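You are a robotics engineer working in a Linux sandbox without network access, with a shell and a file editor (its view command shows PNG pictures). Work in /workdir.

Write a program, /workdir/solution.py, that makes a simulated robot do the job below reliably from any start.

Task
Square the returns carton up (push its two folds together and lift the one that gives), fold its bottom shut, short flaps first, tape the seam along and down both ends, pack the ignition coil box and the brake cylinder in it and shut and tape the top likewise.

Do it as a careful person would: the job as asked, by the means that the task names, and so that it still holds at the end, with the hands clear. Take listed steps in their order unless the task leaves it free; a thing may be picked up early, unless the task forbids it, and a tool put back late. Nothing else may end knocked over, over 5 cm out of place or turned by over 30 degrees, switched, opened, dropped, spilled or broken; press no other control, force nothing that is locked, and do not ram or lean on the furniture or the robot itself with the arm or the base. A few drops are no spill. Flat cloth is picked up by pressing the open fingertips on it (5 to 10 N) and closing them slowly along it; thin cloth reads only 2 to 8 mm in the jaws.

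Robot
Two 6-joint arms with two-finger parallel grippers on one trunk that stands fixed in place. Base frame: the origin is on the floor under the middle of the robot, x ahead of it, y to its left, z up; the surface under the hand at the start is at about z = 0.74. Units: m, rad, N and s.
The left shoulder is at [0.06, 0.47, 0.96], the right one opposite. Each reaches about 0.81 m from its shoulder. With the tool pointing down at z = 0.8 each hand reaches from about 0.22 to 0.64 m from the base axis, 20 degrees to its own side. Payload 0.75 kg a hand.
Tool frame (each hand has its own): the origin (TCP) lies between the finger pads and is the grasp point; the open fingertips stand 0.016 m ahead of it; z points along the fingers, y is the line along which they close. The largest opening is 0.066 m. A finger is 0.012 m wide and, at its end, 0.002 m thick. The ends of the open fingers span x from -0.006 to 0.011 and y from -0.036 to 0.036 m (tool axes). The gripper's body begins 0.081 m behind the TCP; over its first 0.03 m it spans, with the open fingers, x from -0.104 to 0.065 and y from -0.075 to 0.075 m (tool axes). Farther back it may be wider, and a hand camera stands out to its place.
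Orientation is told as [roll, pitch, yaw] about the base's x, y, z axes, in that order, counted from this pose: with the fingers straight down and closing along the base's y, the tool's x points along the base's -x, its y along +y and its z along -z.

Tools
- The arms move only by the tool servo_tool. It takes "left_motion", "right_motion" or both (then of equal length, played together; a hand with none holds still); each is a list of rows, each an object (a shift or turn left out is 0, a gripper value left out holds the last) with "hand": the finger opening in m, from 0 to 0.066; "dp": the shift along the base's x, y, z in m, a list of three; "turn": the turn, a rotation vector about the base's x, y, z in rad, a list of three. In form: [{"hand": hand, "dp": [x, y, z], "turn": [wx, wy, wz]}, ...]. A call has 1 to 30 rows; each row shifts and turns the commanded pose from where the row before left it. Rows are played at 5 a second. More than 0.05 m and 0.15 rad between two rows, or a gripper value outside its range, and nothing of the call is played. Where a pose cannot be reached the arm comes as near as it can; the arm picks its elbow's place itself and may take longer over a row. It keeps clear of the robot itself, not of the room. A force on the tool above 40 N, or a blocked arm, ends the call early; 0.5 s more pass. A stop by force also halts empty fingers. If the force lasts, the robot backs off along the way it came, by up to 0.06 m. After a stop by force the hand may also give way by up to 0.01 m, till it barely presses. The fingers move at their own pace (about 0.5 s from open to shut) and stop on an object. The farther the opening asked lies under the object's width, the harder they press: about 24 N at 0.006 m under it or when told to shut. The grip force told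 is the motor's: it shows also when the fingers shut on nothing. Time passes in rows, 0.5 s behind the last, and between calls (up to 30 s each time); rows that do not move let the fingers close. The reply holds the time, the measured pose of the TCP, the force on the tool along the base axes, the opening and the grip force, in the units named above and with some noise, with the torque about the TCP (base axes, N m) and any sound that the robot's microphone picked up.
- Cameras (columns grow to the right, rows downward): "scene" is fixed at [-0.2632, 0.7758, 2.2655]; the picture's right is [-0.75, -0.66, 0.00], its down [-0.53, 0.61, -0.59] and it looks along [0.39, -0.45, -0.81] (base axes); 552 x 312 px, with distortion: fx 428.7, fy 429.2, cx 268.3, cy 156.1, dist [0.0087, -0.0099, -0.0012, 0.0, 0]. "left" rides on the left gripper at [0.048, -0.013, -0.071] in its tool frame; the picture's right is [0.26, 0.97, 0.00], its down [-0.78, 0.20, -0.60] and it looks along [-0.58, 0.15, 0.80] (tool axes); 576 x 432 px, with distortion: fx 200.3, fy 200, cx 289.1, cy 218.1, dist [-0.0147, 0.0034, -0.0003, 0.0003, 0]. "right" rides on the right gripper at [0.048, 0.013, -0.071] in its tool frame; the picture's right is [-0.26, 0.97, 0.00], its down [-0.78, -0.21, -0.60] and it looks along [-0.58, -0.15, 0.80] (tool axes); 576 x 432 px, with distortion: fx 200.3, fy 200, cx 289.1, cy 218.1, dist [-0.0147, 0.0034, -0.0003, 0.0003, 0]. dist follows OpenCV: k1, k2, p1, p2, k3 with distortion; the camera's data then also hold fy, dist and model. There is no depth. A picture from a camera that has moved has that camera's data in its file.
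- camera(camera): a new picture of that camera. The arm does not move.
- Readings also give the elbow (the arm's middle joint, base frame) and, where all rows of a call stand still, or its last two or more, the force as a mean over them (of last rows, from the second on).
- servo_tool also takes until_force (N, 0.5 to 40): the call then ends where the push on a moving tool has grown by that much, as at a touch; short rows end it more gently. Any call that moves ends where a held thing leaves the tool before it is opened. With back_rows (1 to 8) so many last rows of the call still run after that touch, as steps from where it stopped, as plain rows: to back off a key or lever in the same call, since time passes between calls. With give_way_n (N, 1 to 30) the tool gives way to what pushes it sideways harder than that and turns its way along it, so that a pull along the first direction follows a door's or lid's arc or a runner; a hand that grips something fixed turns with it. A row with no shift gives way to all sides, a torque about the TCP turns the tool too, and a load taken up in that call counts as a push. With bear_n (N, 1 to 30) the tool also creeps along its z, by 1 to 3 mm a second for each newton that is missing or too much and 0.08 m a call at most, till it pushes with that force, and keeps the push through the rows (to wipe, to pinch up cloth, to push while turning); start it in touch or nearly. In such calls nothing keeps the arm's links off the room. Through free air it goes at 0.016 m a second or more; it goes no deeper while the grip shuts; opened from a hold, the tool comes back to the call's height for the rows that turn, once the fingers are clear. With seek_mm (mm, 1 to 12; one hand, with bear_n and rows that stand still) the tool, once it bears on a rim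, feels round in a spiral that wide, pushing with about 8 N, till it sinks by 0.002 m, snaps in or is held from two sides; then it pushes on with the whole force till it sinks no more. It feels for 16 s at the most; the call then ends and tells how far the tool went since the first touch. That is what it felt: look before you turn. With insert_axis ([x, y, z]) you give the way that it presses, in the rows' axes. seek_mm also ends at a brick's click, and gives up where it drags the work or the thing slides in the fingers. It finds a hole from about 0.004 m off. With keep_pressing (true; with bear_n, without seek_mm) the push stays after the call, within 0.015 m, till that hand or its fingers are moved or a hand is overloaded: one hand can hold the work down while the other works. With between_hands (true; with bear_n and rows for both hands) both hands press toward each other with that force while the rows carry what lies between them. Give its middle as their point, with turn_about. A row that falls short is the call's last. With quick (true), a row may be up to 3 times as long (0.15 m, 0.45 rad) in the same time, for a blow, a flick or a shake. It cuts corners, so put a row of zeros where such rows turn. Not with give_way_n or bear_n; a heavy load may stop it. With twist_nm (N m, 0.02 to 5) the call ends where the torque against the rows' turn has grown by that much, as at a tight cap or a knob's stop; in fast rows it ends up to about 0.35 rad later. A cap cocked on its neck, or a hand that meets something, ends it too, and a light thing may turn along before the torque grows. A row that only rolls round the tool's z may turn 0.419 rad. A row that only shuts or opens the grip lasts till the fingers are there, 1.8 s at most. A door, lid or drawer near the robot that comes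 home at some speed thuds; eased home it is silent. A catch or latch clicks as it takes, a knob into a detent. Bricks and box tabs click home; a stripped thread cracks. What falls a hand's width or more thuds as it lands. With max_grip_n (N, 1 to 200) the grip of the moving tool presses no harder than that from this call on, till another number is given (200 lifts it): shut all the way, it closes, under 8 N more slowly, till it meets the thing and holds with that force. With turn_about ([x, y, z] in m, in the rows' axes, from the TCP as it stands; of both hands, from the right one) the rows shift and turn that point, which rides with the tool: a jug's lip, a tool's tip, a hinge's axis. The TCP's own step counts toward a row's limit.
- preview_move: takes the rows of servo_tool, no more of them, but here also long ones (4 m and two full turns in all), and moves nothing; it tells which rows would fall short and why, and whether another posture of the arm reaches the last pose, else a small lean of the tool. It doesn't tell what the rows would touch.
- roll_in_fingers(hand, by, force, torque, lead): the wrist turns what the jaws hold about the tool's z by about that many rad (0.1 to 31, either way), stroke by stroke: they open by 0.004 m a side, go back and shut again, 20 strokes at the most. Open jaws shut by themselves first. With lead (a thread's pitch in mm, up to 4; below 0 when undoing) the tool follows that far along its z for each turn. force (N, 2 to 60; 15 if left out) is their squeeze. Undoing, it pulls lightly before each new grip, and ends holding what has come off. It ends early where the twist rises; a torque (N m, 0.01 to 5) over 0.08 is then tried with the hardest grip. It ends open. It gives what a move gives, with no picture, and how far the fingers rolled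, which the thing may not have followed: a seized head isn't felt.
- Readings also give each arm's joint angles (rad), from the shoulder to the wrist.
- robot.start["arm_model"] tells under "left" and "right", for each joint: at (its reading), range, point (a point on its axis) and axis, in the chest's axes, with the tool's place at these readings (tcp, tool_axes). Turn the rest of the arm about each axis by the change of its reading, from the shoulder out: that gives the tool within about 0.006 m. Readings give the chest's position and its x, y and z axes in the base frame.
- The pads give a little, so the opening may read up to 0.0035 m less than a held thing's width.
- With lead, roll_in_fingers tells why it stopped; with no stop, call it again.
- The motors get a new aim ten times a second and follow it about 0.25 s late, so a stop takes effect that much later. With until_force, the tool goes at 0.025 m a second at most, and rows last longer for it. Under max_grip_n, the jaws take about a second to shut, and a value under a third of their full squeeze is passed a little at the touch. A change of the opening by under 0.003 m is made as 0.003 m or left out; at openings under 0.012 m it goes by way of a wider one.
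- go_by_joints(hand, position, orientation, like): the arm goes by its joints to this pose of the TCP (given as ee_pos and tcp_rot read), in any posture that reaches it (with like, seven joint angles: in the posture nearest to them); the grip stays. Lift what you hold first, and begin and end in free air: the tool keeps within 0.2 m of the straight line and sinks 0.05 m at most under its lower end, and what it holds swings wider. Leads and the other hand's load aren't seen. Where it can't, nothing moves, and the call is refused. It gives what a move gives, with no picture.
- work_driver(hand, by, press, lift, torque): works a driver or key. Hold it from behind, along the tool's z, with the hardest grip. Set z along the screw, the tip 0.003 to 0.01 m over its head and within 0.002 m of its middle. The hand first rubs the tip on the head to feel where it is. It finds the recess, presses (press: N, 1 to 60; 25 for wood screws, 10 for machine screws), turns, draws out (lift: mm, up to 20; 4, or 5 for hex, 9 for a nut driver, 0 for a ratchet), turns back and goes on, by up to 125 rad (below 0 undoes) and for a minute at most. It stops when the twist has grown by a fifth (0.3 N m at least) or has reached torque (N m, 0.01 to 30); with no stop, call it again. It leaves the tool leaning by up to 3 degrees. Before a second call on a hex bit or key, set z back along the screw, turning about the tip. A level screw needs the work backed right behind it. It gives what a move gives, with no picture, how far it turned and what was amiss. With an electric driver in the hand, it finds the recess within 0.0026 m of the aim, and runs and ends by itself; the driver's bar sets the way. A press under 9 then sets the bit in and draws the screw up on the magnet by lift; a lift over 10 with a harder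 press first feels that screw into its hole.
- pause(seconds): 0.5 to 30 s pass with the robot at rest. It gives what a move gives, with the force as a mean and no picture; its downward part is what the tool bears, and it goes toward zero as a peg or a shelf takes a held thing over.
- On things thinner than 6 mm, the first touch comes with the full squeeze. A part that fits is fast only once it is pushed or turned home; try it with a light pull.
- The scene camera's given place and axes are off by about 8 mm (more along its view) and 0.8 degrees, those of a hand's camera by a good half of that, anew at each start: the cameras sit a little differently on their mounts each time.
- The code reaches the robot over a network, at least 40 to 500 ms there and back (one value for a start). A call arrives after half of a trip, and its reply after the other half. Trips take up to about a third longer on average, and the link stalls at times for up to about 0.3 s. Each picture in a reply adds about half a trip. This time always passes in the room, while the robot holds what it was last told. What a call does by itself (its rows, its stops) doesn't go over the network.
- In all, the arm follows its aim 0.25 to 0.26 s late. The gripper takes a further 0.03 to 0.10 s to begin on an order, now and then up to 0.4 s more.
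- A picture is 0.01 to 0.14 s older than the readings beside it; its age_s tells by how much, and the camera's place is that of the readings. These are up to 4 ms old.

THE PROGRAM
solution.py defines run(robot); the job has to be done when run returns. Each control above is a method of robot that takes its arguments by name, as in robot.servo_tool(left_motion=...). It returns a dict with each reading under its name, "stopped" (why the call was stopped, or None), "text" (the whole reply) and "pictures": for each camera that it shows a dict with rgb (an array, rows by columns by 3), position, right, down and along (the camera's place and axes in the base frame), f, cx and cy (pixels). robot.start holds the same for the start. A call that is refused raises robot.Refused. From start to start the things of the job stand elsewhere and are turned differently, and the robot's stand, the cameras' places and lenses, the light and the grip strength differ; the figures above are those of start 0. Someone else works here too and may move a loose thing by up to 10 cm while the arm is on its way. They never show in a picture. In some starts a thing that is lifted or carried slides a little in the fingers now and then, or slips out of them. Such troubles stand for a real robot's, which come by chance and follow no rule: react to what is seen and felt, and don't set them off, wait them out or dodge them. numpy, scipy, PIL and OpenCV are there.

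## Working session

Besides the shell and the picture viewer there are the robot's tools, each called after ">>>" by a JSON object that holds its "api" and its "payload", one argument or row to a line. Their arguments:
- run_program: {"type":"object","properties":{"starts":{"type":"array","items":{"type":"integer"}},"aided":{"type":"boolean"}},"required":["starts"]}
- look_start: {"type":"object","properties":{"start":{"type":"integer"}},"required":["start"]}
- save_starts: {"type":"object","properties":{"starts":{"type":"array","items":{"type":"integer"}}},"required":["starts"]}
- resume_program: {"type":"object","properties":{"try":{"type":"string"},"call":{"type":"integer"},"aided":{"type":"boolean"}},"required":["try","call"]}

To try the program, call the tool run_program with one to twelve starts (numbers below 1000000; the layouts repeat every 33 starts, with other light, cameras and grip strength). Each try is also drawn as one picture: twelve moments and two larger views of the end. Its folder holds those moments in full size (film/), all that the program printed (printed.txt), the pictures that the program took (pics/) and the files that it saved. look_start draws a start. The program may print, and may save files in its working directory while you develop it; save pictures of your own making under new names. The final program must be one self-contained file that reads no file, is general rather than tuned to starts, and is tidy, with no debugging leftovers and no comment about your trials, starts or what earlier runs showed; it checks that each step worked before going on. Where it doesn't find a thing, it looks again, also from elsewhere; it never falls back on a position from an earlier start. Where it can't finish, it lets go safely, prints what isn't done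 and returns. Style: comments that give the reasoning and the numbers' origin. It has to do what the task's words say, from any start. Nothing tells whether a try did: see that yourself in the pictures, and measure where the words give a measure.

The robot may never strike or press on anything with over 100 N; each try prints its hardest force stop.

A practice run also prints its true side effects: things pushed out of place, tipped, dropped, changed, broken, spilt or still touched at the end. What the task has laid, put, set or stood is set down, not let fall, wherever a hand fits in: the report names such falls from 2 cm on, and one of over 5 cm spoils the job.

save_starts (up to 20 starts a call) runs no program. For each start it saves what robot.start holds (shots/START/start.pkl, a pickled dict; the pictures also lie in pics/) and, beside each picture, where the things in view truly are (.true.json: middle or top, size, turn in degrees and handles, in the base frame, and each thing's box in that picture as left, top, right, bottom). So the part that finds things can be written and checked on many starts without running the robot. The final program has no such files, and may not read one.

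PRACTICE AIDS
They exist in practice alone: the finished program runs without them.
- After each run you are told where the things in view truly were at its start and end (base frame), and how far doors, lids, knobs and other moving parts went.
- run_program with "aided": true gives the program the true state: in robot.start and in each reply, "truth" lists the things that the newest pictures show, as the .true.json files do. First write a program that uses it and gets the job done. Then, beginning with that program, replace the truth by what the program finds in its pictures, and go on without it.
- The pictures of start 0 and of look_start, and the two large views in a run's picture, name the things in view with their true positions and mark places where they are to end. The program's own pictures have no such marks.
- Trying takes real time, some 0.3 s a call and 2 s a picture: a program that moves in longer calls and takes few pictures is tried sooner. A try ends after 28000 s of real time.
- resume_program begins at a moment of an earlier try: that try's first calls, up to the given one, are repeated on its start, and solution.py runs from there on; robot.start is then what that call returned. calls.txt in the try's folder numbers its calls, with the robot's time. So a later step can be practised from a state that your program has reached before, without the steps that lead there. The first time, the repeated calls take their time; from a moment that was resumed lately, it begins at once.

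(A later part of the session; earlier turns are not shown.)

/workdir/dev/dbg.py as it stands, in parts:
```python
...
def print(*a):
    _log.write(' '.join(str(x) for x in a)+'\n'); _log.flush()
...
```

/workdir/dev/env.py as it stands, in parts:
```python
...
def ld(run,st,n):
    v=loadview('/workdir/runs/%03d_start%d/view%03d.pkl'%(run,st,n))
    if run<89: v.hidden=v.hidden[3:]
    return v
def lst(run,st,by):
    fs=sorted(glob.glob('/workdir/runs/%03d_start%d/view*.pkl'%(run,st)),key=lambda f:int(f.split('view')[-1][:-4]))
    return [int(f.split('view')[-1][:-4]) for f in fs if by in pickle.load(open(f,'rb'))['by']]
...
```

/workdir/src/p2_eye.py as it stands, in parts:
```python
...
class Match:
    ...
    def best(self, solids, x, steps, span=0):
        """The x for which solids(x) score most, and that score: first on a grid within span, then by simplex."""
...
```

```bash
cd /workdir
for s in 29 54 55; do echo == $s; grep -B3 'held thing left the tool.\] w' runs/101_start$s/loud.txt | cut -c1-170; grep 'find tape' runs/101_start$s/log.txt | sed -n '2,12p' | tr -s ' ' | cut -c16-60 | tr '\n' ';'; echo; done; cat src/p3_things.py | sed -n 1,97p
```

```text
== 29
#473 tape_seam>lift_left L(242,-144,1004) e0,-1,2 F1,-12,-1 w0 l(295,-79,876) W88.5 b:l96,r96,f90,b90 t:l0,f0,b1
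- return_gun #473 t1036
#474 park>travel L(351,421,1088) e1,1,-2 F7,-1,2 w0 b:r96,f90,b90 t:
  NOTE #475 ['heard: thud', 'stopped in row 11 (right hand): the held thing left the tool'] w 0,0
[ 0.5353 -0.6895 5.9093] 0.79;[ 0.5361 -0.6931 5.6585] 0.74;[ 0.7556 -0.8386 -44.0946] 0.0;[ 0.394 -0.9532 42.5314] -0.78;[ 0.3864 -0.4664 71.8666] -0.23;[ 0.4269 -0.3327 136.5429] -0.37;[ 0.4797 -0.2697 -141.1552] 0.19;[ 0.4865 -0.2724 -123.1473] 0.15;[ 0.3918 -0.5191 74.4501] -0.2;[ 0.394 -0.4389 75.5087] -0.94;[ 0.4972 -0.2532 -142.5866] 0.14;
== 54
#333 tack>lift_left L(315,-143,942) e2,1,0 F-1,3,6 w66 c(320,-198,876) y9.2 W89.7 b:l96,r96,f91,b91 t:l0,f-1,b2
#334 tack>lift_left L(315,-127,1004) e3,2,2 F3,-6,-2 w66 c(320,-198,876) y9.2 W89.7 b:l95,r96,f90,b91 t:l0,f-1,b2
- lay_strip #334 t762
  NOTE #335 ['heard: thud', 'stopped in row 7 (right hand): the held thing left the tool'] w 66,0
[ 0.7799 -0.945 -36.5678] 0.0;[ 0.7827 -0.868 -67.6789] 0.0;[ 0.4945 -0.4496 45.6974] -0.81;[ 0.6561 -0.3737 119.8246] -0.43;[ 0.532 -0.25 -85.8198] -0.11;[ 0.5326 -0.249 -89.1834] -0.13;[ 0.5821 -0.4018 77.2752] -0.59;[ 0.6238 -0.3262 82.8628] 0.0;[ 0.5321 -0.2442 -85.3023] -0.1;[ 0.5309 -0.248 -88.1852] -0.27;[ 0.5513 -0.4531 68.383 ] -0.76;
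== 55
#294 ready_gun>tilt_gun R(503,-584,1117) e3,-4,0 F7,-2,-2 w22 p40.8 s-0.7 tip 4,-1,-5 w21.9 roller 176,-433,-44 th92
#295 ready_gun>tilt_gun R(503,-584,1117) e3,-4,0 F6,-2,-4 w22 p40.8 s-0.7 tip 4,-1,-5 w21.7 roller 176,-433,-44 th92
#296 gun_aside>travel R(453,-552,1149) e3,-2,-1 F1,-2,-8 w22 p40.9 s-0.2 tip 3,0,-5 w21.7 roller 93,-390,-17 th90
  NOTE #297 ['heard: thud', 'stopped in row 9 (right hand): the held thing left the tool'] w 0,0
[ 0.7571 -0.8272 -83.7353] 0.0;[ 0.4411 -0.8273 -71.9519] -0.94;[ 0.25 -0.448 -40. ] 0.0;[ 0.25 -0.448 -40. ] 0.0;[ 0.4749 -0.1369 -97.1951] -0.01;[ 0.2104 -0.0181 -38.6694] 0.0;[ 0.2222 -0.5484 78.8889] 0.0;[ 0.2178 -0.5518 65.5556] 0.0;[ 0.4746 -0.1355 -96.5792] -0.12;[ 0.2104 -0.0181 -38.6694] 0.0;[ 0.2228 -0.5511 74.0283] 0.0;


# ---------------------------------------------------------------------------------------------- the other things

CELL = .005


def green(view):
    return np.minimum((-.16 - view.red) / .08, (view.yellow + .05) / .1)


def red(view):
    return np.minimum((view.red - .4) / .15, (.55 - view.yellow) / .15)


def orange(view):
    """Tape is glossy, so bright and pale pixels do not speak against it."""
    glare = (view.light > np.median(view.light[view.light > 3.5]) + .1) & (view.red > -.12)
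    return np.maximum(np.minimum(view.red / .2, (view.yellow - .55) / .2), glare - 1.)


def blue(view):
    return (-.15 - view.yellow) / .15


def grey(view):
    return np.minimum(-np.maximum(green(view), blue(view)), (.4 - view.red - view.yellow) / .1)


def rounded(low, high, radius):
    """Points round a box with rounded edges."""
    ball = [unit(V(*d)) for d in itertools.product((-1, 0, 1), repeat=3) if any(d)]
    return (corners(block(V(*low) + radius, V(*high) - radius))[:, None] + radius * np.array(ball)).reshape(-1, 3)


def cylinder(start, end, radius):
    R = frame(V(*end) - start, V(.1, .2, .3))
    return np.array([V(*p) + radius * R @ heading(a, 0) for p in (start, end) for a in range(0, 360, 15)])


def placed(pose, solids):
    return [(pose[0] + points @ pose[1].T, colour) for points, colour in solids]


def on_table(x, y, yaw, height=0.):
    return V(x, y, TABLE + height), about(Z, yaw)


class Thing:
    """Lies at its spot (x, y, yaw), perhaps upside down. Its solids are told in its own frame, which is that high
    above the table."""

    def __init__(self, name, height, solids):
        self.name, self.height, self.solids, self.spot, self.roll = name, height, solids, None, 0
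        self.colours = list(dict.fromkeys(colour for _, colour in solids if colour))
        points = np.vstack([points for points, _ in solids])
        self.bounds = block(points.min(0), points.max(0))

    def pose(self, spot=None):
        return chain(on_table(*(self.spot if spot is None else spot), self.height), (0 * Z, about(X, self.roll)))

    def box(self, spot=None):
        return *chain(self.pose(spot), self.bounds[:2]), self.bounds[2]

    def plan(self, yaw):
        """Its coloured parts from above, in the cells of the table's map."""
        shape = np.zeros((81, 81), np.float32)
        for points, colour in placed(self.pose((0, 0, yaw)), self.solids):
            if colour:
                cv2.fillConvexPoly(shape, cv2.convexHull(np.int32(points[:, 1::-1] / CELL + 40.5)), 1)
        return shape

    def locate(self, views, near, span, table, others=(), rolls=(0,)):
        """Finds it within span of that spot: roughly in a plan of where the views agree on its colours, then in
        the four views that show it largest. Gives how well its colours show there, from -1 to 1."""
        def solids(spot):
            return placed(self.pose(spot), self.solids)

        match, level = Match(views, self.colours, 1, others), table.points + Z * (self.height + self.bounds[0][2])
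        votes = np.array([view.at(np.max(gains, 0), level) for view, gains in zip(views, match.gains)])
        plan = np.where(table.top, votes.sum(0) / (abs(votes).sum(0) + 1), -.3)
        outside, found = (abs(table.points[..., :2] - near[:2]) > span[:2]).any(-1), []
        for self.roll in rolls:
            yaws = near[2] + np.arange(-span[2], span[2] + 1, 10)
            scores = np.array([cv2.filter2D(plan, -1, self.plan(yaw)) - 1e6 * outside for yaw in yaws])
            k, i, j = np.unravel_index(scores.argmax(), scores.shape)
            spot = V(*table.points[i, j, :2], yaws[k])
            sizes = [abs(Match([view], self.colours, 4, others).covered(solids(spot))).sum() for view in views]
            match = Match([views[i] for i in np.argsort(sizes)[-4:]], self.colours, 1, others)
            spot, _ = match.best(solids, spot, V(.008, .008, 10), V(.008, .008, 10))
            gains = [match.covered([(points, c if c is colour else None) for points, c in solids(spot)])
                     for colour in self.colours]
            found.append((sum(g.sum() for g in gains), min(g.sum() / (abs(g).sum() + 200) for g in gains), self.roll, spot))
        _, quality, self.roll, self.spot = max(found)
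        return quality
```

```bash
cd /workdir/dev; python3 - <<'E'
from env import *
ims=[]
for st in (29,54,55):
    f=sorted(glob.glob('../runs/101_start%d/film/*.png'%st)); im=cv2.imread(f[-1]); ims.append(cv2.resize(im,(552,312)))
    ns=lst(101,st,'see_thing'); best=[]
    for n in ns:
        v=ld(101,st,n)
        if 'red tape gun' in v.T and v.T['red tape gun']['centre'][1]>-.45: best.append((v.T['red tape gun']['box'] if 'box' in v.T['red tape gun'] else 0,n,v))
    print(st,[b[1] for b in best][:12], best[0][2].T['red tape gun'] if best else '')
    for b in best[:2]: ims.append(cv2.resize(b[2].rgb[:,:,::-1],(416,312)))
    while len(ims)%3: ims.append(np.zeros((312,416,3),np.uint8))
cv2.imwrite('../view/a.png',np.vstack([np.hstack(ims[i:i+3]) for i in (0,3,6)]))
E
```

```text
29 [483, 485, 487, 489, 491, 493, 495, 499, 501, 503, 505, 513] {'name': 'red tape gun', 'centre': [0.457, -0.344, 0.789], 'size': [0.307, 0.125, 0.058], 'yaw': -112.0, 'tilt': 90, 'foot_top_z': [0.676, 0.903], 'handles': [[0.492, -0.258, 0.772]]}
54 [349, 351, 353, 357, 361, 365, 367, 369, 371, 385, 387, 389] {'name': 'red tape gun', 'centre': [0.517, -0.336, 0.789], 'size': [0.307, 0.125, 0.058], 'yaw': -98.0, 'tilt': 90, 'foot_top_z': [0.676, 0.903], 'handles': [[0.53, -0.244, 0.772]]}
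55 [311, 327, 329, 331, 342, 350, 352, 354, 363, 371, 373, 375] {'name': 'red tape gun', 'centre': [0.449, -0.232, 0.767], 'size': [0.307, 0.125, 0.058], 'yaw': -97.0, 'tilt': 176, 'foot_top_z': [0.727, 0.808], 'handles': [[0.477, -0.142, 0.761]]}
```

View /workdir/view/a.png

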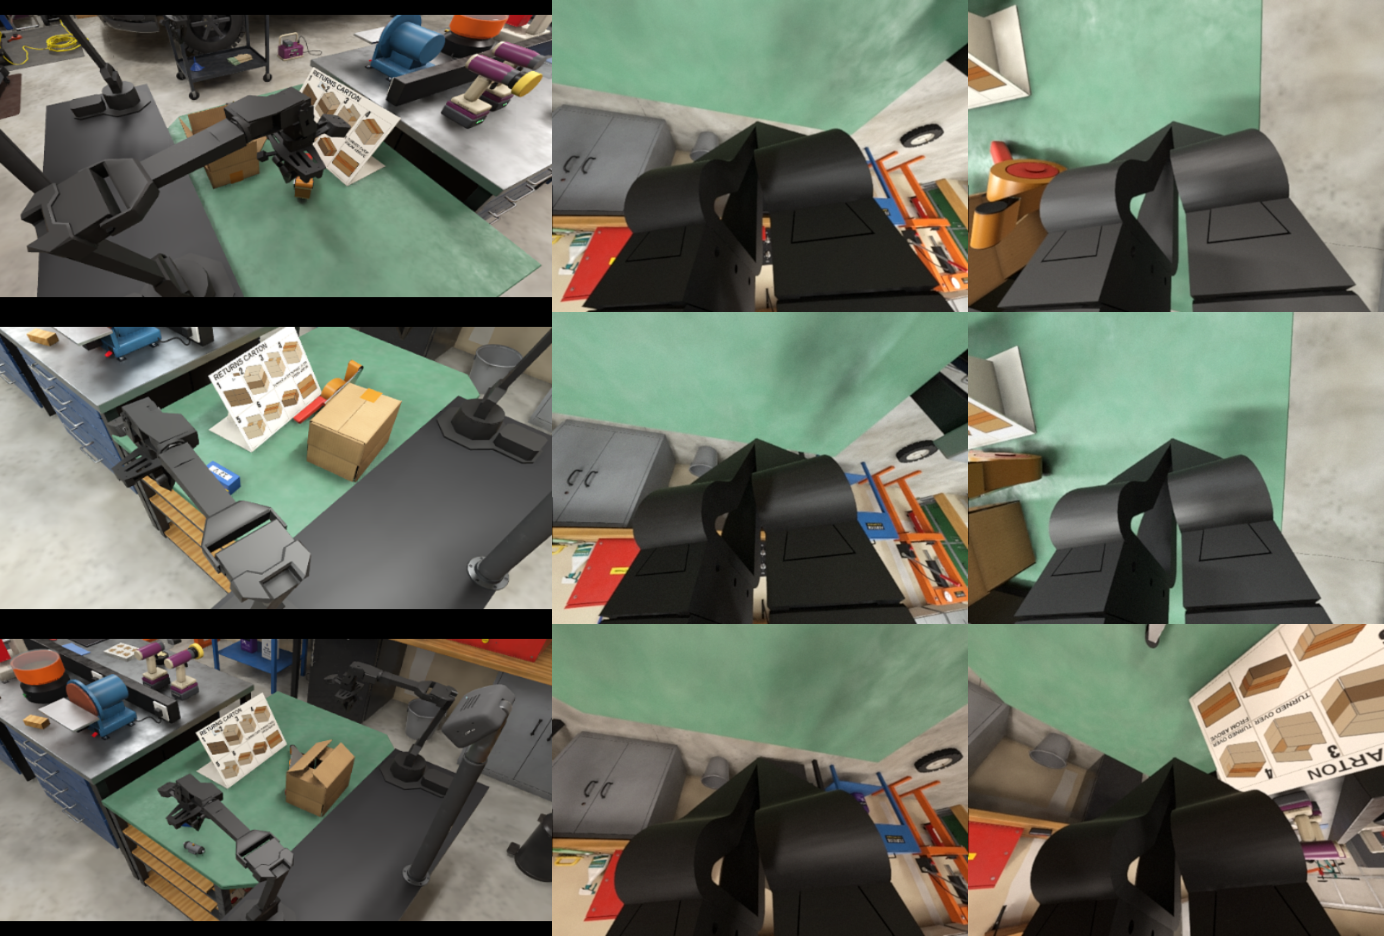

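```bash
cd /workdir && wc -l src/*.py
```

```text
   370 src/p1_arm.py
   280 src/p2_eye.py
   160 src/p3_things.py
   260 src/p4_place.py
   203 src/p5_tube.py
    85 src/p6_flaps.py
   252 src/p7_gun.py
   156 src/p8_parts.py
   184 src/p9_job.py
  1950 total
```

```bash
cd /workdir && cat src/p9_job.py
```

```text
# ---------------------------------------------------------------------------------------------- the job

class Job(Parts):
    """Each step looks at its work and either finds it done (True) or does the next thing to it."""

    def persist(self, step, *arguments, tries=5):
        troubles = []
        for _ in range(tries):
            try:
                if step(*arguments):
                    return
            except Trouble as trouble:
                troubles.append(str(trouble))
                LOG('!! TROUBLE', step.__name__, trouble)
                self.retreat()
                if troubles.count(str(trouble)) == 3:
                    break
        raise GiveUp(troubles[-1] if troubles else 'it does not come out right')

    def get_bearings(self, leans):
        self.find_flat_carton(next(leans))
        self.survey(self.calibrate())
        return True

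    def middle_spot(self):
        """Where both arms reach all of the standing carton alike."""
        return V(max(.335, self.table.near_edge() + .08), 0, 0)

    def clear_table(self, part):
        """Gets the part out of the way of the flat carton and of the left hand, which takes the carton low down,
        and away from where the carton will stand with its flaps spread."""
        self.see_thing(LEFT, part, [PARTS_AREA])
        flats = [(*carton.pose(), V(.16, .235, .1)) for carton in (self.carton, Carton(*self.flat_spot()))]
        middle = self.middle_spot()
        lanes = [block((0, -1, 0), (middle[0] + x, y, 1)) for x, y in ((.115, .35), (.16, .13))]
        if box_distance(outline_points(part.box()), stack([*lanes, flats[1]])).min() > -.008:
            return True
        self.move_aside(part, stack([*lanes, *flats]), [(*on_table(*middle), V(.135, .135, .19))])

    def square_up(self, heights):
        fold = self.see_carton(*(self.carton.but(fold=angle) for angle in (2, 25, 48, 70, 88, 105))).state[4]
        if fold > 80:
            return True
        spot = self.flat_spot()
        if fold > 45 or fold > 12 and self.stands_at(spot, .07):
            self.overfold()
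        elif fold <= 12 and self.stands_at(spot, .018):
            self.carton.state[4] = 2
            self.open_flat(next(heights))
        else:
            self.drag_flat(spot)

    def stand_up(self, shut):
        """Stands the carton with an open end up. The bottom's flaps are those that faced the robot at the start."""
        spot = self.carton.state[[0, 1, 3]]
        c = self.see_carton(self.carton, *(Carton(*spot, False, 90, *ends) for ends in {(shut, 0), (0, shut)}))
        if c.standing and c.state[9:].max() < 45:
            return True
        self.carry(self.middle_spot(), -180 if c.standing else 90)

    def long_flaps(self, *angles):
        c = self.see_carton(self.carton, *(self.carton.but(long=angle) for angle in angles))
        return c.state[[9 + FAR, 9 + NEAR]]

    def crease_flaps(self):
        """Long flaps that stay upright have jammed on the short ones, which are then folded anew."""
        angles = self.long_flaps(-27, 0, 25, 40, 54)
        if angles.min() > 46:
            return True
        if not self.stands_at(self.middle_spot(), .035):
            return self.carry(self.middle_spot())
        if angles.max() < 15:
            self.fold_short_flaps()
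            if self.see_carton(self.carton, self.carton.but(short=0)).state[[9 + R_END, 9 + L_END]].min() < 75:
                return False
        self.fold_long_flaps()

    def spread_flaps(self):
        return self.long_flaps(0, -14, -27).max() < -16 or self.fold_long_flaps(-1)

    def pack(self, part, y, limit):
        """The parts lie crosswise near the middle, where the short flaps swing past them."""
        p, R = self.see_carton().pose()
        if self.see_packed(part):
            if abs((part.pose()[0] - p) @ R[:, 1]) + abs(part.pose()[1][:, 0] @ R[:, 1]) * part.bounds[2][0] < limit:
                return True
        else:
            self.see_thing(LEFT, part, [PARTS_AREA])
        plan = self.plan(part, [(0, V(*(p + R @ V(x, y, 0))[:2], self.carton.state[3])) for x in (-.013, .013)], 1.4)
        if plan:
            self.move_part(part, *plan)
        elif self.in_carton(part.spot):
            return True
        else:
            self.move_aside(part, stack([(p, R, V(.17, .17, .2))]))

    def place_for_taping(self, spot):
        now = self.see_carton().state[[0, 1, 3]]
        return self.stands_at(spot, .03) and self.reach_to_spare(now) > self.reach_to_spare(spot) / 2 or self.carry(spot)

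    def ready_gun(self):
        """Brings the gun's pivot into the range in which the arm reaches and the jaws hold it stiffly."""
        if RIGHT not in self.holding:
            self.take_gun()
            self.tilt_gun()
        self.see_grasp()
        off = self.grasp[0] - PIVOT
        if off < 10 and self.reach_to_spare(self.carton.state[[0, 1, 3]], self.grasp) > 0:
            return True
        self.gun_aside()
        self.tilt = np.clip(self.tilt - off, 40, 70)
        self.tilt_gun()

    def lay_strip(self):
        if RIGHT in self.holding:
            self.gun_aside()
        shut = self.long_flaps(54, 90).min() > 80
        if self.reach_to_spare(self.carton.state[[0, 1, 3]]) < 0:
            return True
        if not self.ready_gun():
            return False
        if not shut:
            return self.tack()
        self.tape_seam()
        return True

    def return_gun(self):
        if RIGHT not in self.holding:
            self.see_gun()
            if self.gun_is_home():
                return True
            self.take_gun()
            self.tilt_gun()
        self.park(LEFT)
        self.put_gun_back()

    def seal(self, strips):
        """Shuts and tapes the end that is up. A further strip is aimed a little to one side or the other, and after
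        the second one a single point may stay unseen."""
        if RIGHT in self.holding:
            self.persist(self.return_gun)
        laid = next(strips)
        if self.carton.state[9:].min() > 80 and self.long_flaps(54, 90).min() > 80:
            if self.bare_points() <= (laid > 1):
                return True
        else:
            self.persist(self.crease_flaps, tries=6)
        self.aside = (0, -.005, .005)[laid % 3]
        self.persist(self.place_for_taping, self.taping_spot())
        self.persist(self.lay_strip, tries=12)
        with contextlib.suppress(GiveUp):  # a gun that has gone astray does not keep the carton from being finished
            self.persist(self.return_gun)

    def steps(self):
        """What is to be done, the step that does it, its arguments, and how often it may look and act."""
        return [('finding the things', self.get_bearings, [itertools.cycle((0, -15, 15))], 3),
                ('making room beside the carton', self.clear_table, [self.coil], 7),
                ('making room beside the carton', self.clear_table, [self.brake], 7),
                ('squaring the carton', self.square_up, [itertools.cycle((.0084, .0074, .0094))], 12),
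                ('standing it bottom up', self.stand_up, [0], 4),
                ('shutting and taping the bottom', self.seal, [itertools.count()], 5),
                ('turning it upright', self.stand_up, [90], 5),
                ('spreading the top flaps', self.spread_flaps, [], 4),
                ('packing the brake cylinder', self.pack, [self.brake, -.04, .056], 8),
                ('packing the ignition coil box', self.pack, [self.coil, .015, .023], 8),
                ('shutting and taping the top', self.seal, [itertools.count()], 5),
                ('putting the tape gun back', self.return_gun, [], 4)]

    def work(self, first=0):
        steps = self.steps()
        for i, (name, step, arguments, tries) in list(enumerate(steps))[first:]:
            self.stage(i, name)
            try:
                self.persist(step, *arguments, tries=tries)
            except GiveUp as trouble:
                print(f'Stopped, since {trouble}. Not done:', ', '.join(dict.fromkeys(entry[0] for entry in steps[i:])))
                break
        self.stage(len(steps), 'end')
        with contextlib.suppress(Trouble):
            if RIGHT in self.holding:
                self.put_gun_back()
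            self.park(*SIDE)
```

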